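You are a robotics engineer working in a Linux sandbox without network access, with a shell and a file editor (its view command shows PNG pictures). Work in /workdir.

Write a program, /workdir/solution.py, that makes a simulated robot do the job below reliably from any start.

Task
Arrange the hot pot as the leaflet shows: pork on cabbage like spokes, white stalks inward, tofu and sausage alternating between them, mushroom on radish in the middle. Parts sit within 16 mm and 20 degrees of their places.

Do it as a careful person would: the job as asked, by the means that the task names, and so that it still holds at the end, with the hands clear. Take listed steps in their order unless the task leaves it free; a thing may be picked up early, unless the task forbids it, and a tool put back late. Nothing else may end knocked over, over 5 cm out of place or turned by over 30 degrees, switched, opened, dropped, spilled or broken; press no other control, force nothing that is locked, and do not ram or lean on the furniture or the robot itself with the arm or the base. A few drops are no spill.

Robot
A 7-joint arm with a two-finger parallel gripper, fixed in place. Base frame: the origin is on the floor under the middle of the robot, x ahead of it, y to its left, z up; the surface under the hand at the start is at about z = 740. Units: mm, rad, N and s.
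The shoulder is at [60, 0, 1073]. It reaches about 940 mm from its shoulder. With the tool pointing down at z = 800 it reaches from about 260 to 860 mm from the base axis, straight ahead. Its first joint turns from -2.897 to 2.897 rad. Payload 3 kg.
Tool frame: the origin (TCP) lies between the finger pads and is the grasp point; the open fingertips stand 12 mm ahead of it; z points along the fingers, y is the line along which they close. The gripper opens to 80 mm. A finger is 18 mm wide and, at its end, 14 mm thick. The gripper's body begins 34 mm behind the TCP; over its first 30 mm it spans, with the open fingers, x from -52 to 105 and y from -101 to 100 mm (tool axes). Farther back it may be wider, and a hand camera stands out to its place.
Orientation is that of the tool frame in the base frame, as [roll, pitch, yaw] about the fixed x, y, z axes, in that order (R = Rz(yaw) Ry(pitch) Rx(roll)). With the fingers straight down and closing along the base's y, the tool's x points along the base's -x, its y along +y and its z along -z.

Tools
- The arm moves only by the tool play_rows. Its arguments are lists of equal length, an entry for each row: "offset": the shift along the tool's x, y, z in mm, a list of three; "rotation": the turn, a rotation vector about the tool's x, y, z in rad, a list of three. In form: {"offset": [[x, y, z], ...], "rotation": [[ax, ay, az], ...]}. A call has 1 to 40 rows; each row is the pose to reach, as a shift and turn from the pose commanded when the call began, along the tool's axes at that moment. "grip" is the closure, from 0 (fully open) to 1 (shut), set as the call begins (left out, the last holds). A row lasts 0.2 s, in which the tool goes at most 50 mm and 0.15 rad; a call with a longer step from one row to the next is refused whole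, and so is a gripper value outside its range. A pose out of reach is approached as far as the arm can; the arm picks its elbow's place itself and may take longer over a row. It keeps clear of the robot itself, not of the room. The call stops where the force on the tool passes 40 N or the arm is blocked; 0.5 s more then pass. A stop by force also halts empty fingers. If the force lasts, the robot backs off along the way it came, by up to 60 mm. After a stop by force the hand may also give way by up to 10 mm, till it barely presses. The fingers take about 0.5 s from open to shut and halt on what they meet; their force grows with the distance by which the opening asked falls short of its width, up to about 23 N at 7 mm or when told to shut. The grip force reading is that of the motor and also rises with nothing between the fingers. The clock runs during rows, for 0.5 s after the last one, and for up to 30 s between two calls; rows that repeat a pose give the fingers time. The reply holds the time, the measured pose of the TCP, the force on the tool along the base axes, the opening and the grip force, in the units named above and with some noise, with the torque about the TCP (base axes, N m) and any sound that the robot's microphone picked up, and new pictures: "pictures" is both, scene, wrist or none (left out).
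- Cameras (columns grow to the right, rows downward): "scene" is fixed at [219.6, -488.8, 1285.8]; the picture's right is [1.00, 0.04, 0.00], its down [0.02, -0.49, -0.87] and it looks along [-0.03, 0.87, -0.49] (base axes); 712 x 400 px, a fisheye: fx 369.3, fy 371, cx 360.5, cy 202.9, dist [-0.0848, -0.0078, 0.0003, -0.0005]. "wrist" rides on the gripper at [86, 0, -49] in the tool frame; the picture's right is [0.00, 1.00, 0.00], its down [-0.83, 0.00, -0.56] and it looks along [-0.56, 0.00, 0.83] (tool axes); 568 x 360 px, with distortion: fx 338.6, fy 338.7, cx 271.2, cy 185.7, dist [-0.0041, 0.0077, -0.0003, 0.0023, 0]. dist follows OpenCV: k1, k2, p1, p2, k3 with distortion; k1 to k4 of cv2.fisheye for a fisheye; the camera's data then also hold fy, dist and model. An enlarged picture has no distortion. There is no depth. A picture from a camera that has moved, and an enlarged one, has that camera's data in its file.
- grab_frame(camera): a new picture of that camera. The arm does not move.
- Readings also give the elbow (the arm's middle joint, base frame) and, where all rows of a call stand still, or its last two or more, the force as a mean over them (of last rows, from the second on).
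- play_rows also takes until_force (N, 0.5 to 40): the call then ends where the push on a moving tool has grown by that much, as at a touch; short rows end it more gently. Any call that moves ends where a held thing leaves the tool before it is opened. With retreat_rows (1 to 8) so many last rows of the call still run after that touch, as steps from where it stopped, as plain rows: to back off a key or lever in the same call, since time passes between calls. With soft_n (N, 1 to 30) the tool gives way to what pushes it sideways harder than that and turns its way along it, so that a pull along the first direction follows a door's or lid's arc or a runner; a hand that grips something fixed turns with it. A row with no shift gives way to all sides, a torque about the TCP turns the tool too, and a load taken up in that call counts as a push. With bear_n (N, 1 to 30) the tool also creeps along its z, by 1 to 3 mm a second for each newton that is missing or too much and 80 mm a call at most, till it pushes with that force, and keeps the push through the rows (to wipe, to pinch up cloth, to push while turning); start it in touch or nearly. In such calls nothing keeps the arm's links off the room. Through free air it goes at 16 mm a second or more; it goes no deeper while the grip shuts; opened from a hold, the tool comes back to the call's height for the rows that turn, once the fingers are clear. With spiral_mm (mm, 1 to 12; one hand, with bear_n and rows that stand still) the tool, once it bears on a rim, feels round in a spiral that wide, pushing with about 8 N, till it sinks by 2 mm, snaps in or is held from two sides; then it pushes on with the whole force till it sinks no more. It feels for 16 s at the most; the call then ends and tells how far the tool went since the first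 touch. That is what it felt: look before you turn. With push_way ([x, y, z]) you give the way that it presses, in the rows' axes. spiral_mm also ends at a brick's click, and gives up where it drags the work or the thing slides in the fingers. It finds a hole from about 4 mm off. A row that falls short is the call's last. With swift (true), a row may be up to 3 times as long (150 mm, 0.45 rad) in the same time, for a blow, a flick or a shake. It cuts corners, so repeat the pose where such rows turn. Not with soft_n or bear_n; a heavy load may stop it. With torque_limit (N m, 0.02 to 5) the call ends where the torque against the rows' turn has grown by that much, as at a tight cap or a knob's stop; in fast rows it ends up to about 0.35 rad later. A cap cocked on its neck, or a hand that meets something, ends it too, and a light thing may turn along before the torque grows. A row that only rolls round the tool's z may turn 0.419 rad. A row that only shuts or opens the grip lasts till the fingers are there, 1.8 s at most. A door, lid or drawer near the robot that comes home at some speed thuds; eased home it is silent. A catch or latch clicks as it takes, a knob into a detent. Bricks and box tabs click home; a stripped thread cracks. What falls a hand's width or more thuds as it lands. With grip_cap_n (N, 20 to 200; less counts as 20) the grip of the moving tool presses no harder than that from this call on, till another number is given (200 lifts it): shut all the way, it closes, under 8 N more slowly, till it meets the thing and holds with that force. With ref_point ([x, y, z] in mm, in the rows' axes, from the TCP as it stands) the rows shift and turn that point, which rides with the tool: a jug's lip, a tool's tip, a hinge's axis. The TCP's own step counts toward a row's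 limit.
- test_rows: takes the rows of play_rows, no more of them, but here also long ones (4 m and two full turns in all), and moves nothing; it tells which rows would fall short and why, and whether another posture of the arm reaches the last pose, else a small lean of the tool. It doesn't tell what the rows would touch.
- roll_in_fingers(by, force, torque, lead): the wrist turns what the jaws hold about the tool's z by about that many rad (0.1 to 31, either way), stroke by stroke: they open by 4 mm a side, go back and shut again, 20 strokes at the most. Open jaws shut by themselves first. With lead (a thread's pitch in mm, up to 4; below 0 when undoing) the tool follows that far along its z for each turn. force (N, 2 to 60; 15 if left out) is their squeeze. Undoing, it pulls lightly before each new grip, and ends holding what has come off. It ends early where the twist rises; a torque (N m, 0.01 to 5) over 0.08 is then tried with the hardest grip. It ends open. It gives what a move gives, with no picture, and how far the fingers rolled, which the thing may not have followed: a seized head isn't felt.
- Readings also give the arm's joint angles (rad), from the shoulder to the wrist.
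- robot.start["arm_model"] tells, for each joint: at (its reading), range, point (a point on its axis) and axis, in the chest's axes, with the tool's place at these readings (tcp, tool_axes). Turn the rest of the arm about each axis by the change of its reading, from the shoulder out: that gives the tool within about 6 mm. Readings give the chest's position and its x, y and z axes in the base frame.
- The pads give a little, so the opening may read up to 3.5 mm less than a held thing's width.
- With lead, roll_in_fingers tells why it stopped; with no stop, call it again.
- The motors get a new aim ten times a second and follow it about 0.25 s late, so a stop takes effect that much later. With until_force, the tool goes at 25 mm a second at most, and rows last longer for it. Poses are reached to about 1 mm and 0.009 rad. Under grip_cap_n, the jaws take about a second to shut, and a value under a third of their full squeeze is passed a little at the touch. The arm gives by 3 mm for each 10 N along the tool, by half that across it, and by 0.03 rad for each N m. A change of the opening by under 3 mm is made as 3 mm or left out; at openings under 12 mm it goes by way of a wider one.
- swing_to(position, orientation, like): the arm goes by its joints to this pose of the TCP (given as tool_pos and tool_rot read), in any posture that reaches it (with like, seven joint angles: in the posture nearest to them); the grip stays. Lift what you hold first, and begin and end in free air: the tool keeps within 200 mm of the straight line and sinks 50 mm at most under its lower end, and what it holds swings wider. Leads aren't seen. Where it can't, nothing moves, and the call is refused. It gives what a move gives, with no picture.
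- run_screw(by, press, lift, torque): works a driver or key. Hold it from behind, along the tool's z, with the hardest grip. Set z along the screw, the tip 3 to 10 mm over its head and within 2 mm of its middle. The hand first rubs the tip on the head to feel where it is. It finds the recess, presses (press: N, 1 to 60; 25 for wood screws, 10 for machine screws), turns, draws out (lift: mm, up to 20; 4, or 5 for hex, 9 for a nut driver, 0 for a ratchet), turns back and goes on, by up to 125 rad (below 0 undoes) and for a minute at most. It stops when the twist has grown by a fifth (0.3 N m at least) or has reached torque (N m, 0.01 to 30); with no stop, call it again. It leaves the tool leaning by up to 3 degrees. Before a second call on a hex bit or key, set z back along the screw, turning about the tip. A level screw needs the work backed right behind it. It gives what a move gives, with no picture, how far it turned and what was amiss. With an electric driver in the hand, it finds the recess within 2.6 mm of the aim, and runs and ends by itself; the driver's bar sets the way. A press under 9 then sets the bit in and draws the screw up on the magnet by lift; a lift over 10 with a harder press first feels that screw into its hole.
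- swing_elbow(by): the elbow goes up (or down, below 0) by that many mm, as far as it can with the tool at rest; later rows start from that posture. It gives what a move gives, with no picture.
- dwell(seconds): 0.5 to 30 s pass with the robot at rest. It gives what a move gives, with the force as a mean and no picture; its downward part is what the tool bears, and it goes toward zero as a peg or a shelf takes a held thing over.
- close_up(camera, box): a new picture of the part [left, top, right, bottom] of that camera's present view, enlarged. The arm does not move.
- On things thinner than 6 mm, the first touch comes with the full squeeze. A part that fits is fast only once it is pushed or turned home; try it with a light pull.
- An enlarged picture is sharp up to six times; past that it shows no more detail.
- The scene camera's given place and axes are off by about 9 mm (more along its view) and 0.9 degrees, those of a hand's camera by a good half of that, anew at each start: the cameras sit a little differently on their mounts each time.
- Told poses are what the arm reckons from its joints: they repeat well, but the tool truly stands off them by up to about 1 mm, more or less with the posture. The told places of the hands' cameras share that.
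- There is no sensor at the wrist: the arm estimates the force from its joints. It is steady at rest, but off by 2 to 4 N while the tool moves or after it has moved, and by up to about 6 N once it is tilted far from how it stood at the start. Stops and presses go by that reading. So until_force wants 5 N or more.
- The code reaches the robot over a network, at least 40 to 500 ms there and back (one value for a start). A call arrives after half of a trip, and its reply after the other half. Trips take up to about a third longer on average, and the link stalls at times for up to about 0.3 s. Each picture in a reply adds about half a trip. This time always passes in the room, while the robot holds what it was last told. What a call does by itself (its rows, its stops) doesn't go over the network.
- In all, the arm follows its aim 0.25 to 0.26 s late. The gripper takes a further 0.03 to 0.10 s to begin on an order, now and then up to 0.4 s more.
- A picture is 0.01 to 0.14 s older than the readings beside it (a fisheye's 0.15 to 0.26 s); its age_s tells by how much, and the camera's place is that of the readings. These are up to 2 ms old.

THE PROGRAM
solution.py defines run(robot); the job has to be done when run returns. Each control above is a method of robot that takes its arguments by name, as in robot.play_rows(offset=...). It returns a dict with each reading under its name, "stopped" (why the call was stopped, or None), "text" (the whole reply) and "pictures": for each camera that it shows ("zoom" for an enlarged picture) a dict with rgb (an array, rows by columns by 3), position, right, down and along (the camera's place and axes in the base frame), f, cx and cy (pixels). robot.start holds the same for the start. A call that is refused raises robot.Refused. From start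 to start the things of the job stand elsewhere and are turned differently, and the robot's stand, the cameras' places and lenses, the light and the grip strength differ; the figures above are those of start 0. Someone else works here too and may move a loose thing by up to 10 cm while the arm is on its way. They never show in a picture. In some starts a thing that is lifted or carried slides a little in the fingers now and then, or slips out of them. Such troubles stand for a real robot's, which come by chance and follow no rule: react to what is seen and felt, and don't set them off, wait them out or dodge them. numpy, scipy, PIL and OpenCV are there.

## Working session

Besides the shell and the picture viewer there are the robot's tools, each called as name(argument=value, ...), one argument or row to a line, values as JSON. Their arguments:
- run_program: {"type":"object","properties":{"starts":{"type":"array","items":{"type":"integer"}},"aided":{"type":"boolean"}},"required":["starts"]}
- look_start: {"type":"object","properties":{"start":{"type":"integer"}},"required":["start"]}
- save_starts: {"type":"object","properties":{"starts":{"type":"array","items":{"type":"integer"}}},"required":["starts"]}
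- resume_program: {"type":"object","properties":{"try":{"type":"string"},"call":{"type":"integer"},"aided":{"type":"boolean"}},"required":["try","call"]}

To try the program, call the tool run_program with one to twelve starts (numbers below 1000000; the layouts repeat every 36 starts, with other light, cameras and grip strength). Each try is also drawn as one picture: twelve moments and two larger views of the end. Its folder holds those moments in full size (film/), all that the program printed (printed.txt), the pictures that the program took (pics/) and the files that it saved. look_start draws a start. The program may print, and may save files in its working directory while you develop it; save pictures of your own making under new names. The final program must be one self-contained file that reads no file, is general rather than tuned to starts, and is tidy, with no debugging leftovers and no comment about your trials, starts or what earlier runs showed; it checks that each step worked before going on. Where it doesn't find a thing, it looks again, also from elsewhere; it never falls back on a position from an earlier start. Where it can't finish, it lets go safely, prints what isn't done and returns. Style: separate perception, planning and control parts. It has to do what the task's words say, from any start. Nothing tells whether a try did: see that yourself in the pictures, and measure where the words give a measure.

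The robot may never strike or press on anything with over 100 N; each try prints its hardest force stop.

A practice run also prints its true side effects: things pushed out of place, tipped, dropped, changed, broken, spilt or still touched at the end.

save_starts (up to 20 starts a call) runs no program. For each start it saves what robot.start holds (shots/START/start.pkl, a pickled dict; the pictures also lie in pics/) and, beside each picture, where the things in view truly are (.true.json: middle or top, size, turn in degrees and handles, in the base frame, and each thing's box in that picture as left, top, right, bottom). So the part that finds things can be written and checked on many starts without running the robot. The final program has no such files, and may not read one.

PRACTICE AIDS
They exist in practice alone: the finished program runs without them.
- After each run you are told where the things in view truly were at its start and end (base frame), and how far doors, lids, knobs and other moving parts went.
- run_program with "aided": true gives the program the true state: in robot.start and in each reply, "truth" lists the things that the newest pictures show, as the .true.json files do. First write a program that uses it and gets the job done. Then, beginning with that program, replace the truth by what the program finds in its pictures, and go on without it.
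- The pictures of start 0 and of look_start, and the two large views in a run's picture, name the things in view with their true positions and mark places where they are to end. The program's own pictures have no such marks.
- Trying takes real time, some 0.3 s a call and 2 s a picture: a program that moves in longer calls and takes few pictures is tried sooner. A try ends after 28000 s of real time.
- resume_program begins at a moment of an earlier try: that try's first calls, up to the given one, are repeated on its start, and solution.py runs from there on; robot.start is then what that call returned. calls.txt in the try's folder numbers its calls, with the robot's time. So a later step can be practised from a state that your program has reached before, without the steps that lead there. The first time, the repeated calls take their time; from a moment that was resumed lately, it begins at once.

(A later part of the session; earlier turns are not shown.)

```bash
cd /workdir && cat src/a_head.py src/e_plan.py
```

```text
"""Arranges a hot pot as its leaflet shows, working from the wrist camera alone.

The file has five parts: what is known beforehand, perception, planning, control and the job itself.
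Lengths are in mm, angles in rad, and poses are 4 x 4 matrices in the base frame.
"""
import contextlib
import functools
import itertools
from collections import Counter
from dataclasses import dataclass, replace

import cv2
import numpy as np
from scipy import ndimage
from scipy.spatial import ConvexHull
from scipy.spatial.transform import Rotation


# ======================================================================================================
# Geometry
# ======================================================================================================

UP = np.array([0.0, 0.0, 1.0])


def turn(vector):
    return Rotation.from_rotvec(vector).as_matrix()


def spin(angle):
    return turn(np.multiply.outer(angle, UP))


def pose_of(position=(0, 0, 0), rotation=np.eye(3)):
    position, rotation = np.asarray(position, float), np.asarray(rotation, float)
    pose = np.zeros(np.broadcast_shapes(position.shape[:-1], rotation.shape[:-2]) + (4, 4))
    pose[..., :3, :3], pose[..., :3, 3], pose[..., 3, 3] = rotation, position, 1
    return pose


def apply(pose, points):
    return np.asarray(points, float) @ np.swapaxes(pose[..., :3, :3], -1, -2) + pose[..., None, :3, 3]


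def shifted(pose, offset):
    return pose_of(pose[..., :3, 3] + offset, pose[..., :3, :3])


def raised(pose, z, way=UP):
    return shifted(pose, way * np.maximum(z - pose[..., 2, 3:], 0) / way[..., 2:])


def wrapped(angle, period=2 * np.pi):
    return (angle + period / 2) % period - period / 2


def heading(pose):
    return np.arctan2(pose[..., 1, 0], pose[..., 0, 0])


def unit(vectors):
    return vectors / np.maximum(np.linalg.norm(vectors, axis=-1, keepdims=True), 1e-9)


def apart(a, b):
    """The distance between two points, seen from above."""
    return np.linalg.norm(a[..., :2] - b[..., :2], axis=-1)


def angle_between(a, b):
    return np.arctan2(np.linalg.norm(np.cross(a, b), axis=-1), np.sum(a * b, axis=-1))


def circle(radius, count):
    angles = np.arange(count) * 2 * np.pi / count
    return radius * np.column_stack([np.cos(angles), np.sin(angles)])


def rectangle(left, right, half_width, step):
    corners = np.array([(left, -half_width), (right, -half_width), (right, half_width), (left, half_width)], float)
    return np.vstack([np.linspace(a, b, int(np.ceil(apart(a, b) / step)), endpoint=False)
                      for a, b in zip(corners, np.roll(corners, -1, axis=0))])


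def mirrored(half_outline):
    return [(x, side * y) for x, y in half_outline for side in (1, -1)]


def layers(*outlines_at_heights):
    return np.array([(x, y, z) for outline, z in outlines_at_heights for x, y in outline], float)


class Solid:
    """A convex body, given by its corners. Its edges are kept as short segments."""

    def __init__(self, corners, step=4.0):
        self.corners = np.asarray(corners, float)
        self.size = np.ptp(self.corners, axis=0)
        self.radius = np.linalg.norm(self.corners, axis=1).max()
        hull = ConvexHull(self.corners)
        self.planes, face_of = np.unique(hull.equations.round(5) + 0.0, axis=0, return_inverse=True)
        middles, spans, sides = [], [], []
        for triangle, neighbours in enumerate(hull.neighbors):
            for opposite, other in enumerate(neighbours):
                if face_of[triangle] < face_of[other]:
                    a, b = self.corners[np.delete(hull.simplices[triangle], opposite)]
                    count = int(np.ceil(np.linalg.norm(b - a) / step))
                    middles += [a + (b - a) * (k + 0.5) / count for k in range(count)]
                    spans += [(b - a) / count] * count
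                    sides += [(face_of[triangle], face_of[other])] * count
        self.middles, self.spans, self.sides = np.array(middles), np.array(spans), np.array(sides)
        self.sharp = angle_between(*self.planes[self.sides.T, :3]) > 1.0
        upper = self.planes[self.planes[:, 2] > 0.5]
        spread = (np.outer(np.arange(90), (0.7549, 0.5698)) % 1 - 0.5) * self.size[:2] * 0.9
        top = np.column_stack([spread, (-(spread @ upper[:, :2].T + upper[:, 3]) / upper[:, 2]).min(axis=1, initial=999)])
        self.top = top[self.distance(np.eye(4), top * (1.1, 1.1, 0)) < 0]

    @classmethod
    def prism(cls, outline, height, step=4.0):
        return cls(layers((outline, -height / 2), (outline, height / 2)), step)

    @classmethod
    def box(cls, x, y, z, step=4.0):
        return cls.prism(mirrored([(-x / 2, y / 2), (x / 2, y / 2)]), z, step)

    def depth(self, rotations):
        """How far the body's lowest point lies under its middle."""
        return -(rotations[..., 2, :3] @ self.corners.T).min(axis=-1)

    def distance(self, pose, points):
        """How far the points are outside the body at this pose, at the least; negative inside."""
        normals = self.planes[:, :3] @ pose[:3, :3].T
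        return (points @ normals.T + (self.planes[:, 3] - normals @ pose[:3, 3])).max(axis=-1)


# ======================================================================================================
# What is known beforehand: the things, the leaflet's plan and the hand
# ======================================================================================================

TABLE_Z = 740.0
POT_RADIUS, POT_RIM_Z = 148.9, 791.0
POT_FLOOR_RADIUS, POT_FLOOR_Z = 134.5, 746.0
HANDLE_LINE = np.array([(155, 33, 787), (171, 29, 787), (176, 23, 787), (176, 0, 787)], float)
HANDLE = Solid(layers(*[(mirrored([(147, 39), (181, 33)]), z) for z in (42, 52)]))
BOARD, BOARD_COLOURS = Solid.box(235, 300, 12, step=10), ("brown", "teal")
LEAFLET = Solid(layers((mirrored([(-210, 96), (210, 96)]), 0), (mirrored([(-210, 1), (210, 1)]), 265)), step=12)


@dataclass(frozen=True, eq=False)
class Kind:
    name: str
    solid: Solid
    count: int
    symmetry: int      # like positions in a full turn about its own z; 0 for round things
    least: float       # the least quality of a fit that is believed
    grips: tuple       # for a grip along each of its axes: openings that hold it unharmed, the gentlest first
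    taper: float = 0   # how much wider it gets with each mm along its x
    blends: str = ""   # the surface that it is hard to see on
    cap: float = 20    # the limit of the grip force; under a limit the jaws close slowly and do not overshoot


CABBAGE = Kind("cabbage", Solid.prism(mirrored(
    [(-39, 9), (-35, 14), (-28, 16.5), (-10, 18.7), (24, 21), (33, 18), (39, 10)]), 16),
    6, 1, 0.55, ((), (34.5,), ()), taper=0.125)
PORK = Kind("pork", Solid.prism(mirrored(
    [(-30.7, 8), (-29.2, 13), (-24, 15.3), (24, 15.3), (29.2, 13), (30.7, 8)]), 12),
    6, 1, 0.5, ((57, 55.5), (31, 30), ()), blends="brown", cap=200)
TOFU = Kind("tofu", Solid.box(31.2, 31.2, 24), 3, 4, 0.55, ((29,), (29,), (22,)), blends="wood")
SAUSAGE = Kind("sausage", Solid.prism(circle(16.2, 20), 20, step=6),
               3, 0, 0.45, ((29.3,), (29.3,), (17.7,)), blends="brown")
RADISH = Kind("radish", Solid.prism(circle(28, 24), 18, step=8), 1, 0, 0.52, ((51.5,), (51.5,), (15.5,)))
MUSHROOM = Kind("mushroom", Solid(layers(
    (circle(20, 16), -9.5), (circle(22, 16), -4), (circle(17.5, 16), 4), (circle(8, 16), 9)), step=9),
    1, 0, 0.33, ((37.8,), (37.8,), ()), blends="brown")
KINDS = (CABBAGE, PORK, RADISH, MUSHROOM, TOFU, SAUSAGE)


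@dataclass(frozen=True, eq=False)
class Place:
    """Where the leaflet wants a piece: so far from the pot's middle, so many degrees from a handle."""
    kind: Kind
    radius: float
    degrees: float
    base: "Place" = None

    def pose(self, pot):
        floor = POT_FLOOR_Z - TABLE_Z + (self.base.kind.solid.size[2] if self.base else 0)
        return (pot @ pose_of(rotation=spin(np.radians(self.degrees)))
                @ pose_of((self.radius, 0, floor + self.kind.solid.size[2] / 2)))

    def __str__(self):
        return f"{self.kind.name} at {self.degrees} degrees" if self.radius else f"{self.kind.name} in the middle"


# The leaflet's steps in their order. Within a step, the places farthest from where the pieces lie come first.
MIDDLE = Place(RADISH, 0, 0)
SPOKES = [Place(CABBAGE, 87, degrees) for degrees in (0, 300, 60, 240, 120, 180)]
PLACES = [MIDDLE, *SPOKES,
          *[Place(SAUSAGE, 105, degrees) for degrees in (210, 90, 330)],
          *[Place(TOFU, 105, degrees) for degrees in (150, 270, 30)],
          Place(MUSHROOM, 0, 0, MIDDLE), *[Place(PORK, 83, spoke.degrees, spoke) for spoke in SPOKES[::-1]]]

# Colours as (redness, blueness, log brightness) against the counter's wood, each with its spread.
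COLOURS = {
    "wood": [((0.0, 0.0, -0.05), (0.1, 0.09, 0.22)), ((-0.1, -0.1, -0.65), (0.14, 0.14, 0.35))],
    "teal": [((-1.4, 0.84, -0.4), (0.2, 0.16, 0.25)), ((-1.25, 0.65, -1.1), (0.25, 0.22, 0.4))],
    "brown": [((0.25, 0.06, -0.8), (0.14, 0.14, 0.25)), ((0.35, -0.1, -1.3), (0.16, 0.15, 0.25))],
    "pot": [((-0.71, 0.6, -0.75), (0.13, 0.11, 0.22)), ((-0.45, 0.38, -1.45), (0.2, 0.15, 0.3))],
    "cabbage": [((-0.3, 0.35, 0.05), (0.15, 0.18, 0.18)), ((-0.5, -0.35, 0.0), (0.16, 0.2, 0.25)),
                ((-0.95, -0.7, -0.1), (0.22, 0.25, 0.3)), ((-0.95, -0.5, -0.9), (0.25, 0.3, 0.35))],
    "pork": [((-0.05, 0.26, -0.05), (0.12, 0.09, 0.22)), ((0.26, 0.2, -0.25), (0.13, 0.1, 0.2)),
             ((0.6, 0.15, -0.4), (0.15, 0.1, 0.25)), ((0.6, -0.35, -0.9), (0.22, 0.2, 0.3))],
    "tofu": [((-0.26, 0.3, 0.0), (0.09, 0.09, 0.2)), ((-0.5, 0.2, -0.6), (0.18, 0.11, 0.3)),
             ((-0.28, 0.54, 0.2), (0.15, 0.09, 0.12))],
    "sausage": [((0.12, 0.45, -0.8), (0.22, 0.14, 0.3)), ((0.3, 0.1, -1.5), (0.22, 0.18, 0.3))],
    "radish": [((-0.35, 0.62, 0.17), (0.14, 0.18, 0.15)), ((-0.5, 0.1, -0.45), (0.15, 0.2, 0.3))],
    "mushroom": [((0.75, -0.15, -1.0), (0.17, 0.16, 0.25)), ((1.0, -0.42, -1.55), (0.17, 0.16, 0.3))],
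}
SURFACES = ("wood", "teal", "brown", "pot")

# Corners of one finger's two parts, in the tool frame with the jaws shut.
FINGER_PARTS = (layers((itertools.product((-7, 7), (0, 15)), 11.5), (itertools.product((-9, 9), (0, 15.5)), 7),
                       (itertools.product((-9, 9), (0, 16)), -8)),
                layers((itertools.product((-10, 10), (1, 17)), -7), (itertools.product((-11, 11), (3, 32)), -34)))
# Points of the open finger that the camera sees innermost and topmost.
FINGER_MARKS = np.array([(-7, 40, 10), (7.4, 47, 10)])
# Points on one finger, on its pad and on the rest of the hand and wrist, for keeping them clear of things.
FINGER = layers(*[((rectangle(-1, 1, 1, 0.7) + (0, 1)) * (wide, thick / 2), z)
                  for z, wide, thick in [(12, 8, 14), (8, 9, 15), (3, 9, 15), (-2, 9, 15), (-7, 9, 15),
                                         (-12, 10, 19), (-17, 10, 22), (-23, 11, 26), (-29, 11, 28)]])
PAD = np.array([(x, 0, z) for x in np.linspace(-7, 7, 5) for z in np.linspace(-6, 11, 12)])
HAND = layers((rectangle(-20, 20, 101, 6), -34), (rectangle(-25, 25, 101, 30), -112),
              *[(mirrored(itertools.product((-23, 23), (55, 101))), z) for z in range(-41, -100, -7)],
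              (rectangle(75, 110, 24, 6), -50), (rectangle(25, 112, 24, 12), -90),
              *[(mirrored([(111, 24)]), z) for z in range(-56, -90, -6)],
              (rectangle(-52, -30, 16, 6), -43), (rectangle(-52, -30, 16, 12), -87),
              *[(mirrored([(-52, 16)]), z) for z in range(-49, -87, -6)],
              (circle(88, 12), -130), (circle(55, 8), -160), (circle(55, 8), -190), (circle(55, 8), -250))
CAMERA_PLACE, CAMERA_SLANT = np.array([86.0, 0.0, -49.0]), 0.596
SHOULDER = np.array([60.0, 0.0, 1073.0])
WRIST_BACK, WRIST_OFFSET, WRIST_MIDDLE = 207.0, 88.0, np.pi / 4


# ======================================================================================================
# Planning
# ======================================================================================================

DOWN = np.diag([-1.0, 1.0, -1.0])
CARRY_Z = 835.0
LEAST_CLEARANCE = 1.2
RELEASE_MARGIN = 2.5


def azimuth(points):
    return np.arctan2(points[..., 1] - SHOULDER[1], points[..., 0] - SHOULDER[0])


def lean_of(hands):
    """The turn that takes a hand from pointing straight down to where it points."""
    back = -hands[..., :3, 2]
    return unit(np.cross(UP, back)) * angle_between(UP, back)[..., None]


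def twist_of(hands):
    """About how far the last joint stands from the middle of its range."""
    level = turn(-lean_of(hands)) @ hands[..., :3, :3] @ DOWN
    return wrapped(heading(level) - azimuth(hands[..., :3, 3]) - WRIST_MIDDLE)


def strain(hands):
    """What these poses cost the arm: stretching, folding, twisting and leaning."""
    axis = hands[..., :3, 2]
    flange = hands[..., :3, 3] - WRIST_BACK * axis - SHOULDER
    outward = unit(np.cross(axis, np.cross(flange * (1, 1, 0), axis)))
    reach = np.linalg.norm(flange - WRIST_OFFSET * outward, axis=-1)
    twist, lean = abs(twist_of(hands)), angle_between(axis, -UP)
    cost = (np.maximum(reach - 675, 0) / 14) ** 2 + (np.maximum(250 - reach, 0) / 16) ** 2
    cost = cost + (np.maximum(twist - 2.1, 0) / 0.16) ** 2 + (lean / 0.4) ** 2
    return cost + 1e3 * ((reach > 715) | (twist > 2.7) | (lean > 1.0))


def discomfort(clearance):
    return (np.maximum(8 - clearance, 0) / 2) ** 2


def trail(waypoints, step, angle):
    """Poses along straight lines through the waypoints. The hand turns the way that its last joint can."""
    poses = []
    for ends in map(np.array, zip(waypoints, waypoints[1:])):
        yaws = twist_of(ends) + azimuth(ends[:, :3, 3]) + WRIST_MIDDLE
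        first, last = np.column_stack([ends[:, :3, 3], yaws, lean_of(ends)])
        change = abs(last - first)
        count = max(np.linalg.norm(change[:3]) / step, (change[3] + np.linalg.norm(change[4:])) / angle)
        values = np.linspace(first, last, int(count) + 2)[1:]
        poses.append(pose_of(values[:, :3], turn(values[:, 4:]) @ spin(values[:, 3]) @ DOWN))
    return np.concatenate(poses)


def by_way_of(start, spots, goal):
    """Waypoints from a start to a goal that pass over some spots, with the hand turning evenly on the way."""
    direct = trail([start, goal], 10, 0.05)
    corners = np.array([start[:2, 3], *spots, goal[:2, 3]])
    lengths = np.cumsum(apart(corners[:-1], corners[1:]))
    hands = [direct[int(length / (lengths[-1] + 1) * len(direct))] for length in lengths[:-1]]
    return [start, *[pose_of([*spot, hand[2, 3]], spin(azimuth(spot) - azimuth(hand[:3, 3])) @ hand[:3, :3])
                     for spot, hand in zip(spots, hands)], goal]


def viewpoint(point, distance, yaw, slant):
    """The pose of the hand whose camera looks at a point, so far off the vertical."""
    rotation = spin(yaw) @ turn([0, CAMERA_SLANT - slant, 0]) @ DOWN
    sight = np.array([-np.sin(CAMERA_SLANT), 0, np.cos(CAMERA_SLANT)])
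    return pose_of(point - rotation @ (CAMERA_PLACE + distance * sight), rotation)
< truncated lines 314-448 >
...es, loaded=False):
        """Clear routes between two poses, the lowest first."""
        enough = self.clearance(np.array([start, goal]), points, pieces, 15).min() - 1
        detours = ([self.safest_detour(start, goal)] if loaded else []) + [[], [self.scene.pot[:2, 3]]]
        for z, detour in itertools.product((0, 890, 980, 1080), detours):
            route = [raised(pose, z) for pose in by_way_of(start, detour, goal)][z == 0:] + [goal] * (z > 0)
            if self.clearance(trail([start, *route], 12, 0.1), points, pieces, 15).min() >= enough:
                yield route

    def viewpoints(self, point, distance, start, earlier, subject=None):
        """Poses from which to look at a point, best first: unhindered, near at hand and unlike the earlier views."""
        options = np.array(list(itertools.product((1, 1.25, 1.5), np.arange(20) * np.pi / 10, (0.3, 0.55, 0.8, 1.0))))
        hands = np.array([viewpoint(point, distance * far, yaw, slant) for far, yaw, slant in options])
        sights = unit(apply(hands, CAMERA_PLACE[None])[:, 0] - point)
        ring = point + np.column_stack([circle(18, 8), np.zeros(8)])
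        if subject is not None:
            ring = apply(subject.pose, subject.kind.solid.top[::6])
        rays = ring[:, None] + np.multiply.outer(sights, np.arange(12, 90, 4.0)).transpose(0, 2, 1)[:, None]
        hidden = (self.scene.distance(rays, self.scene.besides(subject), horizon=4).min(axis=2) < 3).mean(axis=1)
        cost = (strain(hands) + 12 * hidden + 6 * (options[:, 0] - 1) + ((options[:, 2] - 0.5) / 0.25) ** 2
                + 0.8 * abs(twist_of(hands) - twist_of(start)) + 0.3 * twist_of(hands) ** 2
                + 1e3 * (self.clearance(hands, hand_points(80), self.scene.pieces, 30) < 22))
        for view in earlier:
            cost += (np.maximum(0.75 - angle_between(sights, view.eye - point), 0) / 0.14) ** 2
        return [hands[k] for k in np.argsort(cost) if cost[k] < 1e3]

    def goal_at(self, place, base):
        """The goal of a place, drawn part of the way toward where the piece under it lies."""
        pose, count = place.pose(self.scene.pot), place.kind.symmetry or 12
        if base:
            top = base.centre + UP * base.kind.solid.depth(base.pose)
            pose = shifted(pose, (top - pose[:3, 3] + UP * place.kind.solid.size[2] / 2) * (0.4, 0.4, 1))
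        return Goal(pose @ pose_of(rotation=spin(np.arange(count) * 2 * np.pi / count)), 7.5, 0.2, np.eye(3))

    def awkwardness(self, piece, spots, others):
        """How hard it would be to take a piece from these spots, for want of room or of reach."""
        from_pot = apart(spots, self.scene.pot[:3, 3])
        walls = [np.maximum(POT_FLOOR_RADIUS - from_pot, from_pot - POT_RADIUS - 10), self.scene.inside_counter(spots),
                 LEAFLET.distance(self.scene.leaflet, spots) - 50,
                 *[apart(spots, handle) - 50 for handle in self.scene.handles()]]
        rooms = walls + [apart(spots, other.centre) - other.kind.solid.radius for other in others]
        lack = np.maximum(45 + piece.kind.solid.radius - np.array(rooms), 0) / 10
        return (lack ** 4).sum(axis=0) ** 0.5 + ((apart(spots, SHOULDER) - 530) / 130) ** 4

    def goal_aside(self, piece, upright=True):
        """A free, level spot within easy reach where the piece shows well, with any heading."""
        others = self.scene.besides(piece)
        spots = plan_grid(self.scene.counter, (-480, 481), (-160, 161), 0, 16).reshape(-1, 3)
        spots = np.vstack([spots + UP * z for z in (TABLE_Z, TABLE_Z + BOARD.size[2])])
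        rings = np.array([(*xy, 0) for share in (0.1, 0.55, 1) for xy in circle(share * (piece.kind.solid.radius + 12), 12)])
        level = (self.scene.distance(spots[:, None] + rings - UP, horizon=4) < 0).all(axis=1)
        level &= (self.scene.distance(spots[:, None] + rings + 3 * UP, others, horizon=4) > 2).all(axis=1)
        surface = np.full(len(spots), "wood", object)
        for board, colour in zip(self.scene.boards, BOARD_COLOURS):
            surface[BOARD.distance(board, spots) < 1] = colour
        by_pot = ramp(apart(spots, self.scene.pot[:3, 3]), 360, 260) + (surface == "wood")
        cost = (self.awkwardness(piece, spots, others) + by_pot * (1.5 + 8 * (piece.tilt > 1))
                + 7 * (surface == piece.kind.blends)
                + apart(spots, piece.centre) / 200 + 20 * (apart(spots, piece.centre) < 40) + 1e3 * ~level)
        lie = np.eye(3) if upright else piece.lie
        spot = spots[cost.argmin()] + UP * piece.kind.solid.depth(lie)
        return Goal(pose_of(spot, spin(np.arange(12) * np.pi / 6) @ lie), 10, 0.5 if upright else 0.1, lie)

    def laid(self, solid, aims, changes):
        """The poses of a piece held just above its aims, changed by (x, y, yaw, tilt, tilt)."""
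        rotations = turn(changes[:, [3, 4, 2]] * (1, 1, 0)) @ spin(changes[:, 2]) @ aims[..., :3, :3]
        lift = 1 + solid.depth(rotations) - solid.depth(aims)
        return pose_of(aims[..., :3, 3] + np.column_stack([changes[:, :2], lift]), rotations)

    def put_cost(self, kind, grasp, release, goal, aims, changes, others):
        poses = self.laid(kind.solid, aims, changes)
        hands, points = poses @ grasp, hand_points(release)
        shift, tilt = np.linalg.norm(changes[:, :2], axis=1), np.linalg.norm(changes[:, 3:], axis=1)
        cost = self.strain(hands) + strain(raised(hands, CARRY_Z)) + 1e3 * ((shift > goal.play) | (tilt > goal.tilt))
        cost += 3 * (shift / goal.play) ** 2 + 6 * (tilt / goal.tilt) ** 2 + (changes[:, 2] / 0.05) ** 2 * (kind.symmetry > 0)
        sane = cost < 1e3
        if sane.any():
            cost[sane] += discomfort(self.room(hands[sane], points, others))
            cost[sane] += 10 * np.maximum(2.5 - self.clearance(hands[sane], points[::2], others), 0)
            cost[sane] += discomfort(self.room(shifted(poses[sane], 3 * UP), kind.solid.middles, others)) / 2
        return cost

    def rough_put(self, kind, grasp, release, goal, others):
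        """The cost, aim and changes of the best among a few ways to lay down a piece that is held like this."""
        lean = lean_of(goal.poses @ grasp)
        inward = unit(self.scene.pot[:2, 3] - goal.poses[:, :2, 3]) * 0.7 * goal.play
        righting = -unit(lean[:, :2]) * np.minimum(np.linalg.norm(lean, axis=1), 0.8 * goal.tilt)[:, None]
        none = np.zeros((len(lean), 1))
        changes = np.vstack([np.hstack([inward * shift, none, righting * right])
                             for shift, right in ((0, 0), (1, 0), (0, 1))])
        aims = np.tile(goal.poses, (3, 1, 1))
        costs = self.put_cost(kind, grasp, release, goal, aims, changes, others)
        return costs.min(), aims[costs.argmin()], changes[costs.argmin()]

    def fine_put(self, kind, grasp, release, goal, aim, changes, others):
        """The best pose of the hand for laying a piece down at an aim, or None if there is no clear one."""
        population = changes + self.rng.normal(size=(20, 5)) * (2, 2, 0.05, 0.05, 0.05)
        population[0] = changes
        best, score = evolve(lambda x: -self.put_cost(kind, grasp, release, goal, aim, x, others), population, 14, self.rng)
        pose = self.laid(kind.solid, aim, best[None])[0]
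        path = trail([raised(pose @ grasp, CARRY_Z), pose @ grasp], 4, 0.1)
        clear = min(self.clearance(path, hand_points(release), others).min(),
                    self.clearance(path @ np.linalg.inv(grasp), kind.solid.middles, others).min() + 1)
        return pose @ grasp if clear >= LEAST_CLEARANCE and score > -1e3 else None

    def picks(self, piece, grasps, chosen, others):
        """For the chosen grasps: what taking the piece costs, and the best opening to come with."""
        hands = piece.pose @ grasps.hands[chosen]
        costs, openings = np.full(len(chosen), np.inf), np.zeros(len(chosen))
        for width, margin in itertools.product(np.unique(grasps.width[chosen]), (7, 3.5)):
            points = hand_points(width + 2 * margin)
            some = np.nonzero((grasps.width[chosen] == width) & (costs > discomfort(margin)))[0]
            if len(some):
                cost = discomfort(margin) + discomfort(self.room(hands[some], points, others))
                cost[self.clearance(hands[some], points, others + [piece]) < LEAST_CLEARANCE + 0.5] = np.inf
                openings[some[cost < costs[some]]] = width + 2 * margin
                costs[some] = np.minimum(costs[some], cost)
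        return costs, openings

    def moves(self, piece, goal):
        """Clear ways to take a piece to a goal, about the best first."""
        kind, others = piece.kind, self.scene.besides(piece)
        grasps = Grasps(piece, goal.lie)
        picks = piece.pose @ grasps.hands
        hovers = raised(picks, CARRY_Z, grasps.way)
        costs = grasps.cost + self.strain(picks) + strain(hovers)
        hopes = costs + np.min([2 * strain(aim @ grasps.hands).clip(max=12) for aim in goal.poses], axis=0)
        order = np.argsort(hopes)[:min((hopes < 1e3).sum(), 4800)]
        for batch in (order[k:k + 800] for k in range(0, len(order), 800)):
            extras, openings = self.picks(piece, grasps, batch, others)
            puts, options = {}, []
            for k, extra, opening in sorted(zip(batch, extras, openings), key=lambda o: hopes[o[0]] + o[1]):
                if np.isfinite(extra) and (grasps.family[k] in puts or len(puts) < 60):
                    release = grasps.width[k] + 2 * RELEASE_MARGIN
                    if grasps.family[k] not in puts:
                        puts[grasps.family[k]] = self.rough_put(kind, grasps.hands[k], release, goal, others)[0]
                    options.append((costs[k] + extra + puts[grasps.family[k]], puts[grasps.family[k]], k, opening, release))
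            for _, _, k, opening, release in sorted(option for option in options if option[1] < 60)[:40]:
                path = trail([hovers[k], picks[k]], 4, 0.1)
                clear = min(self.clearance(path, hand_points(opening), others + [piece]).min(),
                            self.clearance(path, hand_points(grasps.width[k]), others).min())
                if clear >= LEAST_CLEARANCE and self.strain(picks[k]) < 1e3:
                    grips = np.array(kind.grips[grasps.axis[k]]) + kind.taper * grasps.hands[k, 0, 3]
                    yield Move(grasps.hands[k], grips, opening, release, picks[k], grasps.way[k])

    def finish(self, kind, move, goal, others):
        """Works out where the hand lets go in this move. Tells whether there is a clear way."""
        _, aim, changes = self.rough_put(kind, move.grasp, move.release, goal, others)
        put = self.fine_put(kind, move.grasp, move.release, goal, aim, changes, others)
        if put is not None:
            move.put = put
        return put is not None

    def hindrance(self, piece, others, grasps):
        """How much room even the best of these grasps lacks for each finger and the hand, and how awkward the spot is."""
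        cost = np.zeros(len(grasps))
        for k, (grasp, width) in enumerate(grasps):
            gaps = self.scene.distance(apply(piece.pose @ grasp, hand_points(width + 7)) + 3 * UP, others, horizon=6)
            cost[k] = sum(6 - part.min() for part in np.split(gaps, [len(FINGER), 2 * len(FINGER)]))
        return min(cost, default=0) + 0.2 * self.awkwardness(piece, piece.centre, others)

    def slides(self, piece):
        """The shifts that a piece can be drawn by without running into things or off what it lies on."""
        solid, others = piece.kind.solid, self.scene.besides(piece)
        shifts = layers(*[(circle(length, 12), 0) for length in (15, 30, 50)])
        swept = apply(piece.pose, solid.middles) + 3 * UP + np.multiply.outer(np.linspace(0, 1, 9), shifts)[:, :, None]
        gaps = self.scene.distance(swept, others, horizon=2).min(axis=2)
        loose = self.scene.unrest(solid, shifted(piece.pose, np.vstack([0 * UP, shifts])), others)[1]
        return shifts[(gaps.min(axis=0) > gaps[0] - 2.5) & (self.scene.inside_counter(piece.centre + shifts) > 45)
                      & ((loose[1:] < loose[0] + 3) | (0.2 < piece.tilt < 1.35))]

    def remedies(self, piece):
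        """What to draw by how much, as (piece, shift), so that a piece can be taken. The most helpful comes first."""
        others, grasps = self.scene.besides(piece), [] if piece.on_edge else Grasps(piece, piece.lie).plain()
        near = [other for other in others if apart(other.centre, piece.centre) < other.kind.solid.radius + 60]
        before, options = self.hindrance(piece, near, grasps), []
        for shift in self.slides(piece):
            backward = -shift @ piece.pose[:3, 2] * piece.on_edge
            toppling = backward if piece.times_drawn < 4 else abs(backward)
            options.append((before - self.hindrance(piece.moved(shift), others, grasps) + toppling + 1, piece, shift))
        for other in near:
            rest = [third for third in near if third is not other]
            if self.hindrance(piece, rest, grasps) < before - 2 and self.scene.lying_on(other) in ([], [piece]):
                options += [(before - self.hindrance(piece, [other.moved(shift), *rest], grasps) - 2, other, shift)
                            for shift in self.slides(other)]
        options = [(gain - 0.03 * np.linalg.norm(shift), mover, shift) for gain, mover, shift in options]
        options.sort(key=lambda option: 2 * option[1].times_drawn - option[0])
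        return [(mover, shift) for gain, mover, shift in options if gain > 1]

    def presses(self, piece, shift):
        """Poses in which the shut fingertips bear on a piece's top and can draw it by a shift, best first."""
        solid, others, points = piece.kind.solid, self.scene.besides(piece), hand_points(0)
        spots = apply(piece.pose, np.vstack([np.zeros(3), solid.top[::5] * (0.8, 0.8, 0)])) + UP * (solid.radius + 15)
        tangent = spin(azimuth(piece.centre))[:, 1]
        rotations = [turn(tangent * lean) @ spin(yaw) @ DOWN
                     for lean in (0, -0.25, 0.25, -0.5, 0.5, -0.7) for yaw in np.arange(24) * np.pi / 12]
        hands = np.array([pose_of(spot - 12 * rotation[:, 2], rotation) for spot in spots for rotation in rotations])
        for _ in range(8):
            hands[:, 2, 3] -= solid.distance(piece.pose, apply(hands, points[points[:, 2] > 7])).min(axis=1)
        clearance = np.minimum(*[self.clearance(ends, points, others) for ends in (hands, shifted(hands, shift))])
        costs = (strain(hands) + (apart(apply(hands, [(0, 0, 12)])[:, 0], piece.centre) / 8) ** 2
                 + discomfort(clearance) + 1e3 * (clearance < LEAST_CLEARANCE))
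        for hand in hands[np.argsort(costs)[:min(12, np.sum(costs < 1e3))]]:
            path = trail([raised(hand, CARRY_Z), hand, shifted(hand, shift), raised(shifted(hand, shift), CARRY_Z)], 4, 0.1)
            if self.clearance(path, points, others).min() >= LEAST_CLEARANCE:
                yield hand
```

```bash
cd /workdir && cat src/g_job.py
```

```text
# ======================================================================================================
# The job
# ======================================================================================================

MOST_STEPS = 300
MOST_TRIES = 20
MOST_SEARCHES = 10
MOST_SURVEYS = 8
HIGH_Z = 1080.0
TROUBLES = (Setback, ValueError, IndexError, cv2.error)  # the last three come of pictures that show too little


class Cook:
    """Fills the leaflet's places in its order. Every step starts from what was last seen, so mishaps are mended."""

    def __init__(self, robot):
        self.arm = Arm(robot)
        self.scene = self.finder = self.planner = None
        self.needs_survey, self.needs_check = True, True
        self.surveys = self.searches = 0
        self.tries = Counter()

    # -------------------------------------------------------------------------------------------- looking

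    def view_from_above(self, point, distance, yaw, slant):
        """A view from so high up that nothing on the counter is in the way."""
        self.arm.follow([viewpoint(np.asarray(point, float), distance, yaw, slant)], 80, slack=60)
        return self.arm.view()

    def find_pot(self):
        """The pot's middle and four views of it from all round."""
        ahead = azimuth(self.arm.pose[:3, 3])
        for bearing in ahead + np.array([0, -0.5, -1.0, 0.5, -1.5, 1.0]):
            point = SHOULDER * (1, 1, 0) + (500 * np.cos(bearing), 500 * np.sin(bearing), 765)
            centre = spot_pot(self.view_from_above(point, 480, bearing, 0.49))
            if centre is not None:
                centre = spot_pot(self.view_from_above((*centre, 770), 430, azimuth(centre), 0.18))
            if centre is not None:
                return centre, [self.view_from_above((*centre, 770), 435, azimuth(centre) + yaw, slant)
                                for yaw, slant in ((-1.3, 0.52), (0, 0.18), (1.5, 0.52), (3.1, 0.26))]
        raise Setback("the pot is not to be seen")

    def survey(self):
        """Finds the pot, the camera's true place on the hand, the furniture and the food."""
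        self.surveys += 1
        if self.scene:
            self.stand_back()
        self.arm.follow([raised(self.arm.pose, HIGH_Z + 40)], 80)
        centre, pot_views = self.find_pot()
        counter = self.scene.counter if self.scene else pot_pose(pot_views, Palette(pot_views), centre)
        others = [self.view_from_above(apply(counter, [(x, y, 15)])[0], 430, heading(counter) + np.pi / 2, slant)
                  for x, y, slant in ((350, -90, 0.26), (350, 100, 0.52), (0, 200, 0.52),
                                      (-350, 100, 0.52), (-350, -90, 0.26))]
        calibration = calibrate(pot_views, others, centre)
        if calibration is None:
            raise Setback("the views of the pot do not agree")
        self.arm.mount, centre = calibration
        views = pot_views + others
        for view in views:
            view.correct(self.arm.mount)
            view.mask_fingers()
        palette = Palette(views)
        for view in views:
            palette.classify(view)
        pot = pot_pose(pot_views, palette, centre)
        self.scene = self.scene or Scene(pot, find_borders(views, pot))
        self.scene.move_pot(pot)
        self.finder, self.planner = Finder(self.scene, palette), Planner(self.scene)
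        self.finder.find_furniture(views)
        self.finder.discover(views, self.scene.counter[:3, 3], (640, 400))
        self.needs_survey = False

    def route(self, start, goal, points, pieces, before=(), after=(), loaded=False):
        """A clear route that the arm can follow, with what comes before and after it, or None."""
        routes = itertools.islice(self.planner.routes(start, goal, points, pieces, loaded), 2 + loaded)
        return next((route for route in routes if self.arm.can_follow([*before, *route, *after])), None)

    def stand_back(self):
        """Takes the hand high above the pot, and the elbow up."""
        self.arm.rise()
        middle = self.scene.pot[:3, 3]
        goal = pose_of([*middle[:2], HIGH_Z], spin(azimuth(middle) + WRIST_MIDDLE) @ DOWN)
        route = self.route(self.arm.pose, goal, hand_points(80), self.scene.pieces)
        self.arm.follow(route or [raised(self.arm.pose, HIGH_Z), goal], 80, slack=60)
        if self.arm.elbow_sags:
            self.arm.lift_elbow()

    def watch_pot(self, view):
        if self.surveys < MOST_SURVEYS and self.finder.pot_has_moved(view):
            self.needs_survey = True
            raise Setback("the pot has moved")

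    def watch_pieces(self, view, around, pieces):
        for piece in pieces:
            if apart(piece.centre, around) < 90 and piece.alarms < 2 and self.finder.has_moved(piece, view):
                piece.alarms += 1
                self.scene.doubt(piece)
                raise Setback(f"a piece of {piece.kind.name} has moved")

    def look(self, point, distance, reach, wanted=None):
        """Looks at a point from two sides and takes in what is around it."""
        views = []
        for _ in range(2):
            hands = self.planner.viewpoints(point, distance, self.arm.pose, views, wanted)[:24]
            routes = (self.route(self.arm.pose, hand, hand_points(80), self.scene.pieces) for hand in hands)
            route = next((route for route in routes if route), None)
            if route is None:
                self.stand_back()
                raise Setback("there is no place to look from")
            self.arm.follow(route, 80)
            views.append(self.arm.view())
            self.watch_pot(views[-1])
        self.finder.update(views, point, reach, wanted)
        return views

    def inspect(self, piece):
        return self.look(piece.centre, 220, 80, piece)

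    def search(self):
        """Looks for missing pieces where one was last seen, and then all over the counter."""
        self.searches += 1
        start = self.scene.pot[:3, 3] if self.scene.lost_at is None else self.scene.lost_at
        start = np.array([*start[:2], TABLE_Z + 15])
        points = apply(self.scene.counter, list(itertools.product((-450, -240, 0, 240, 450), (-100, 100), [15])))
        for point in [start, *sorted(points, key=lambda point: apart(point, start))]:
            if self.scene.incomplete:
                self.look(point, 330, 170)
        self.scene.lost_at = None
        self.needs_survey = self.scene.incomplete or self.searches % 3 == 0

    # ------------------------------------------------------------------------------------------- carrying

    def choose(self, piece, goal):
        """The best move that the arm can make all through, with the route to its beginning, or None."""
        self.planner.shunned = [(pose, 8) for pose in piece.failed_at]
        others, start = self.scene.besides(piece), self.arm.pose
        for move in itertools.islice(self.planner.moves(piece, goal), 25):
            if not self.planner.finish(piece.kind, move, goal, others):
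                continue
            route = self.route(start, move.hover, hand_points(80), self.scene.pieces, after=[move.pick, move.hover])
            if route is None:
                self.planner.shun(move.pick)
            elif self.route(move.hover, raised(move.put, CARRY_Z), move.loaded(piece.kind), others,
                            route, [move.put], loaded=True):
                return move, route
            else:
                self.planner.shun(move.put)
        return None

    def check_load(self, piece, move):
        """Makes sure that a piece is in the fingers and notes how it lies there. Returns the view without it."""
        view = self.arm.view()
        grasp = self.finder.in_hand(piece.kind, view, move.grasp)
        if grasp is None and not self.arm.squeezes:
            self.let_go(piece, move)
            raise Setback(f"the {piece.kind.name} has slipped out")
        if grasp is not None:
            move.grasp = grasp
        view.mask(apply(view.tool @ np.linalg.inv(move.grasp), piece.kind.solid.corners), 10)
        return view

    def take(self, piece, move):
        self.arm.descend(move.pick, move.way_out, slack=4)
        for grip in move.grips:
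            self.arm.set_fingers(grip, grip_cap_n=piece.kind.cap)
            if self.arm.squeezes:
                return
            self.arm.set_fingers(move.release)
        self.scene.doubt(piece)
        raise Setback(f"the fingers closed on no {piece.kind.name}")

    def bring(self, piece, move, goal):
        """Lifts a piece that is held and brings it down to its goal."""
        others, planned = self.scene.besides(piece), move.grasp
        check = functools.partial(self.check_load, piece, move)
        self.arm.rise(check)
        if not self.arm.squeezes:
            check()
        route = self.route(self.arm.pose, raised(move.put, CARRY_Z), move.loaded(piece.kind), others,
                           after=[move.put], loaded=True)
        if route is None:
            raise Setback(f"there is no way on with the {piece.kind.name}")
        self.arm.follow(route, check=check)
        view = check()
        self.watch_pot(view)
        self.watch_pieces(view, move.put[:3, 3], others)
        if move.grasp is not planned:
            if not (self.planner.finish(piece.kind, move, goal, others)
                    and self.arm.can_follow([raised(move.put, CARRY_Z), move.put])):
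                raise Setback(f"the {piece.kind.name} has slid too far in the fingers")
            self.arm.follow([raised(move.put, CARRY_Z)], check=check)
        self.arm.descend(move.put, UP, slack=7, check=check)

    def bring_back(self, piece, move):
        """Brings a piece that is held back down to where it lay."""
        check = functools.partial(self.check_load, piece, move)
        self.arm.rise(check)
        move.pick = shifted(piece.pose @ move.grasp, UP)
        routes = self.planner.routes(self.arm.pose, move.hover, move.loaded(piece.kind), self.scene.besides(piece), True)
        self.arm.follow(next(routes, [move.hover]), check=check)
        self.arm.descend(move.pick, move.way_out, slack=np.inf, check=check)

    def let_go(self, piece, move):
        if self.arm.asked < move.release:
            self.arm.set_fingers(move.release)
            piece.pose = self.scene.lowered(piece, self.arm.pose @ np.linalg.inv(move.grasp))
            self.scene.doubt(piece)

    def carry(self, piece, goal, views):
        """Takes a piece to a goal, after a last look from just above it. Tells whether there was a way to try."""
        choice = self.choose(piece, goal)
        if choice is None:
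            return False
        move, route = choice
        self.arm.follow(route, move.opening)
        view = self.arm.view()
        self.watch_pieces(view, piece.centre, self.scene.pieces)
        shift = self.finder.refine(piece, [*views, view])
        move.pick = shifted(move.pick, shift * (np.linalg.norm(shift) < 4))
        self.needs_check = True
        try:
            self.take(piece, move)
            self.bring(piece, move, goal)
            piece.setbacks, piece.times_stuck, piece.failed_at = 0, 0, ()
        except TROUBLES:
            holding = self.arm.asked < move.release
            piece.setbacks += 1
            piece.failed_at += (move.put if holding else move.pick,)
            if holding:
                self.bring_back(piece, move)
            raise
        finally:
            self.let_go(piece, move)
            self.arm.rise()
        return True

    def set_aside(self, piece, views):
        """Lays a piece upright on a free spot or, if it is on its side and that can't be done, as it lies."""
        ways = (True, False) if piece.tilt > 1 and not piece.on_edge else (True,)
        done = any(self.carry(piece, self.planner.goal_aside(piece, upright), views) for upright in ways)
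        piece.times_aside += done
        return done

    def draw(self, piece, shift):
        """Draws a piece along with the fingertips on its top. Tells whether there was a way to try."""
        for hand in itertools.islice(self.planner.presses(piece, shift), 3):
            route = self.route(self.arm.pose, raised(hand, CARRY_Z), hand_points(80), self.scene.pieces,
                               after=[hand, shifted(hand, shift)])
            if route:
                piece.times_drawn += 1
                self.needs_check = True
                self.scene.doubt(piece)
                try:
                    self.arm.follow(route, 0)
                    piece.pose = shifted(piece.pose, self.arm.drag(hand, shift))
                finally:
                    self.arm.rise()
                return True
        return False

    # ------------------------------------------------------------------------------------------- deciding

    def occupant(self, place):
        """The piece that sits rightly at a place, or None. What has been hard to mend may use more of the margin."""
        if place is None or place.base and not self.occupant(place.base):
            return None
        limits = (11, 0.2) if self.tries[place] < 4 else (14.5, 0.31)
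        pose = place.pose(self.scene.pot)
        return next((piece for piece in self.scene.pieces
                     if piece.kind is place.kind and np.less(misplacement(piece, pose), limits).all()), None)

    def spare(self, kind):
        settled = [self.occupant(place) for place in PLACES]
        return [piece for piece in self.scene.pieces if piece.kind is kind and piece not in settled]

    def next_place(self):
        return next((place for place in PLACES if not self.occupant(place) and self.tries[place] < MOST_TRIES
                     and self.spare(place.kind) and (not place.base or self.occupant(place.base))), None)

    def intruder(self, place, piece):
        """The other piece that most likely leaves the fingers no room at a place, or None."""
        homes = {self.occupant(home): home.pose(self.scene.pot) for home in PLACES}
        misses = {other: misplacement(other, homes[other])[0] if other in homes else np.inf
                  for other in self.scene.besides(piece) if apart(other.centre, place.pose(self.scene.pot)[:3, 3]) < 75}
        return max((other for other in misses if misses[other] > 6), key=misses.get, default=None)

    def stuck(self):
        """A piece that is being worked free in the pot, or None. What was taken out for its sake has to wait."""
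        return next((piece for piece in self.scene.pieces if 0 < piece.times_stuck < MOST_TRIES
                     and self.scene.in_pot(piece) and piece in self.spare(piece.kind)), None)

    def take_away(self, piece):
        """Sets a piece aside after a close look. Tells whether it is gone or there was a way to try."""
        views = self.inspect(piece)
        return piece not in self.scene.pieces or self.set_aside(piece, views)

    def loosen(self, piece):
        """Helps a piece that can't be taken: draws it along, takes a neighbour away, or else draws a neighbour."""
        piece.setbacks += 1
        piece.times_stuck += 1
        remedies = self.planner.remedies(piece)
        own = [shift for mover, shift in remedies if mover is piece and piece.times_stuck % 3]
        near = [other for other in sorted(self.scene.besides(piece), key=piece.gap_to)
                if piece.gap_to(other) < 45 and not self.scene.lying_on(other)]
        if not (any(self.draw(piece, shift) for shift in own[:10]) or any(map(self.take_away, near))
                or any(self.draw(*remedy) for remedy in remedies[:20])):
            piece.times_stuck += 3

    def clear_away(self, piece):
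        piece = (self.scene.lying_on(piece) + [piece])[0]
        if not self.take_away(piece):
            self.loosen(piece)

    def fill(self, place):
        """Does the next thing that helps to fill a place."""
        self.tries[place] += 1
        pose, base = place.pose(self.scene.pot), self.occupant(place.base)
        piece = min(self.spare(place.kind), key=lambda piece: (
            apart(piece.centre, pose[:3, 3]) + 300 * (piece.setbacks + piece.tilt) - 500 * self.scene.in_pot(piece)))
        in_the_way = self.scene.lying_on(piece) + [
            other for other in self.scene.besides(piece) if other is not base
            and place.kind.solid.distance(pose, apply(other.pose, other.kind.solid.middles) - 4 * UP).min() < 2]
        if in_the_way:
            return self.clear_away(in_the_way[0])
        views = self.inspect(piece)
        if piece not in self.scene.pieces or self.occupant(place):
            return
        if self.carry(piece, self.planner.goal_at(place, base), views):
            return
        intruder = self.intruder(place, piece)
        if not piece.setbacks:
            piece.setbacks += 1
            self.stand_back()
        elif intruder and piece.times_aside > (piece.tilt > 1):
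            piece.times_aside = 0
            self.clear_away(intruder)
        elif not self.set_aside(piece, views):
            self.loosen(piece)

    def step(self):
        """Does what is due next. Tells whether there was anything."""
        if self.needs_survey and self.surveys < MOST_SURVEYS:
            self.survey()
        elif self.scene is None:
            return False
        elif self.arm.elbow_sags:
            self.stand_back()
        elif self.scene.doubted:
            piece = self.scene.doubted.pop()
            if piece in self.scene.pieces:
                self.inspect(piece)
        elif (self.scene.incomplete and self.searches < MOST_SEARCHES
              and (self.scene.lost_at is not None or not self.next_place())):
            self.search()
        elif self.stuck():
            self.clear_away(self.stuck())
        elif self.next_place():
            self.fill(self.next_place())
        elif self.needs_check:
            self.look(self.scene.pot[:3, 3] + 25 * UP, 340, 140)
            self.needs_check = False
        else:
            return False
        return True


def run(robot):
    cook = Cook(robot)
    for _ in range(MOST_STEPS):
        try:
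            if not cook.step():
                break
        except TROUBLES as trouble:
            print(f"Trying again: {trouble}.")
    if cook.scene is None:
        print("Not done: nothing was arranged, because the pot was not found.")
        return
    with contextlib.suppress(*TROUBLES):
        cook.stand_back()
    undone = [str(place) for place in PLACES if not cook.occupant(place)]
    print("Not done: " + ", ".join(undone) + "." if undone else "The hot pot is arranged.")
```

```bash
cd /workdir && sed -n 70,212p src/e_plan.py
```

```text
    rotation = spin(yaw) @ turn([0, CAMERA_SLANT - slant, 0]) @ DOWN
    sight = np.array([-np.sin(CAMERA_SLANT), 0, np.cos(CAMERA_SLANT)])
    return pose_of(point - rotation @ (CAMERA_PLACE + distance * sight), rotation)


def hand_points(gap):
    finger = FINGER + (0, gap / 2, 0)
    return np.vstack([finger, finger * (1, -1, 1), HAND])


def misplacement(piece, pose):
    """By how many mm and by what angle a piece is off a pose."""
    symmetry = piece.kind.symmetry
    yaw = abs(wrapped(heading(piece.pose) - heading(pose), 2 * np.pi / symmetry)) if symmetry else 0
    return np.linalg.norm(piece.centre - pose[:3, 3]), np.hypot(yaw, piece.tilt)


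@dataclass
class Goal:
    """The poses that a piece may be laid down in, and by how many mm and what tilt it may miss them."""
    poses: np.ndarray
    play: float
    tilt: float
    lie: np.ndarray  # the turn that takes the piece from upright to the way it is to lie


@dataclass
class Move:
    """How a piece is taken and laid down. The grasp is the hand's pose in the piece's frame."""
    grasp: np.ndarray
    grips: np.ndarray
    opening: float
    release: float
    pick: np.ndarray
    way_out: np.ndarray
    put: np.ndarray = None

    @property
    def hover(self):
        return raised(self.pick, CARRY_Z, self.way_out)

    def loaded(self, kind):
        """Points on the hand and on the piece that it holds."""
        return np.vstack([hand_points(self.release), apply(np.linalg.inv(self.grasp), kind.solid.middles[::2])])


class Grasps:
    """All the ways to take a piece that are worth a thought, as arrays, with what each costs in itself."""

    def __init__(self, piece, lie):
        kind, solid, rotation = piece.kind, Solid(piece.kind.solid.corners @ lie.T), piece.pose[:3, :3] @ lie.T
        symmetry = kind.symmetry if lie[2, 2] > 0.5 else 1
        yaws = np.arange(4) * np.pi / 2 if symmetry else np.arctan2(*rotation[2, 1::-1]) + np.arange(12) * np.pi / 6
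        axes = {yaw: abs(spin(yaw)[:, 1] @ lie).argmax() for yaw in yaws}
        yaws = [yaw for yaw in yaws if kind.grips[axes[yaw]]]
        grid = np.array(list(itertools.product(
            yaws, np.radians(np.arange(-90, 91, 15)), np.radians([0, -8, 8, -16, 16]),
            (0, -0.5, 0.5, -1, 1) if kind.symmetry == 1 else (0, -1, 1), (0.5, 3, 5, 7.5, 10.5))))
        yaw, lean, roll, along, height = grid.T
        self.axis = np.array([axes[angle] for angle in yaw])
        self.width = kind.solid.size[self.axis] + 1.5
        crosswise = (kind.symmetry == 1) & (self.axis == 1)
        along = along * np.where(crosswise, 18, 4)
        height = height - solid.size[2] / 2 + 9.5 * np.cos(lean) + 8 * abs(np.sin(lean))
        frames = pose_of(rotation=spin(yaw))
        hands = (pose_of(np.column_stack([along, 0 * along, height]),
                         turn(np.outer(roll, (1, 0, 0))) @ turn(np.outer(lean, (0, 1, 0))) @ DOWN) @ pose_of((0, 0, -2.5)))
        self.hands = pose_of(rotation=lie.T) @ frames @ hands
        across = frames[:, :3, 1] @ rotation.T
        self.way = unit(UP - across * across[:, 2:])
        cover = np.ones(len(grid))
        for side in np.multiply.outer((-0.5, 0.5), self.width):
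            pad = apply(hands, PAD) + (hands[:, :3, 1] * side[:, None])[:, None]
            pad[..., 1] = 0.8 * side[:, None]
            cover = np.minimum(cover, (solid.distance(np.eye(4), apply(frames, pad)) < 0).mean(axis=1))
        self.cost = (0.5 / (cover + 0.01) ** 2 + (along / 10) ** 2 + (roll / 0.11) ** 2 + (lean / 0.6) ** 2
                     + 7 * (1 + piece.setbacks) * ((kind is PORK) & crosswise)
                     + 1e3 * ((cover < 0.2) | (self.way[:, 2] < 0.6)))
        alike = len(grid) // (symmetry or len(yaws))
        self.family = np.arange(len(grid)) % alike
        self.upright = (lean == 0) & (roll == 0) & (grid[:, 4] == 5)

    def plain(self):
        """The grasps from straight above the piece, each with its width."""
        chosen = self.upright & (self.cost < 1e3)
        return list(zip(self.hands[chosen], self.width[chosen]))


class Planner:
    """Chooses viewpoints, routes, grasps and the way to lay a piece down, so that the hand stays clear."""

    def __init__(self, scene):
        self.scene = scene
        self.rng = np.random.default_rng(0)
        self.shunned = []

    def shun(self, pose, penalty=1e3):
        self.shunned.append((pose, penalty))

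    def strain(self, hands):
        """The strain, with a penalty for poses like those that have failed or that the arm has refused."""
        cost = strain(hands)
        for pose, penalty in self.shunned:
            alike = np.sum(hands[..., :3, :3] * pose[:3, :3], axis=(-1, -2)) > 1 + 2 * np.cos(0.2)
            cost = cost + penalty * (alike & (apart(hands[..., :3, 3], pose[:3, 3]) < 30))
        return cost

    def clearance(self, hands, points, pieces, horizon=10):
        return self.scene.distance(apply(hands, points), pieces, horizon=horizon).min(axis=-1)

    def room(self, hands, points, pieces):
        """The clearance to the sides: being just above what a piece lies on is no lack of room."""
        return self.clearance(shifted(hands, 4 * UP), points, pieces)

    def hazard(self, points):
        """How bad it would be if a piece came down under each point."""
        cramped = (np.maximum(abs(apart(points, SHOULDER) - 500) - 130, 0) / 70) ** 2
        beyond_rim = apart(points, self.scene.pot[:3, 3]) - POT_RADIUS
        at_rim = ramp(abs(beyond_rim), 55, 30)
        at_handle = ramp(np.minimum(*[apart(points, handle) for handle in self.scene.handles()]), 90, 50)
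        at_leaflet = ramp(LEAFLET.distance(self.scene.leaflet, points * (1, 1, 0) + TABLE_Z * UP), 70, 30)
        at_edge = ramp(self.scene.inside_counter(points), 110, 30)
        return 1 + (beyond_rim < 0) + 4 * at_rim * (1 + cramped) + 10 * at_handle + 4 * at_leaflet + 25 * at_edge ** 2

    def safest_detour(self, start, goal):
        """The spots to carry a piece by, so that it passes over nothing that it could not be got back from."""
        middle = self.scene.pot[:2, 3]
        gates = [[middle + way * (POT_RADIUS + 55), middle + way * (POT_RADIUS - 55)] for way in circle(1, 36)]
        detours = [[], [middle], *gates, *[gate[::-1] for gate in gates]]

        def cost(detour):
            corners = np.array([start[:2, 3], *detour, goal[:2, 3]])
            steps = np.linspace(corners[:-1], corners[1:], 30)
            return self.hazard(np.dstack([steps, 0 * steps[..., 0]])).mean(axis=0) @ apart(corners[:-1], corners[1:])

        return min(detours, key=cost)

    def routes(self, start, goal, points, pieces, loaded=False):
        """Clear routes between two poses, the lowest first."""
        enough = self.clearance(np.array([start, goal]), points, pieces, 15).min() - 1
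        detours = ([self.safest_detour(start, goal)] if loaded else []) + [[], [self.scene.pot[:2, 3]]]
        for z, detour in itertools.product((0, 890, 980, 1080), detours):
            route = [raised(pose, z) for pose in by_way_of(start, detour, goal)][z == 0:] + [goal] * (z > 0)
```

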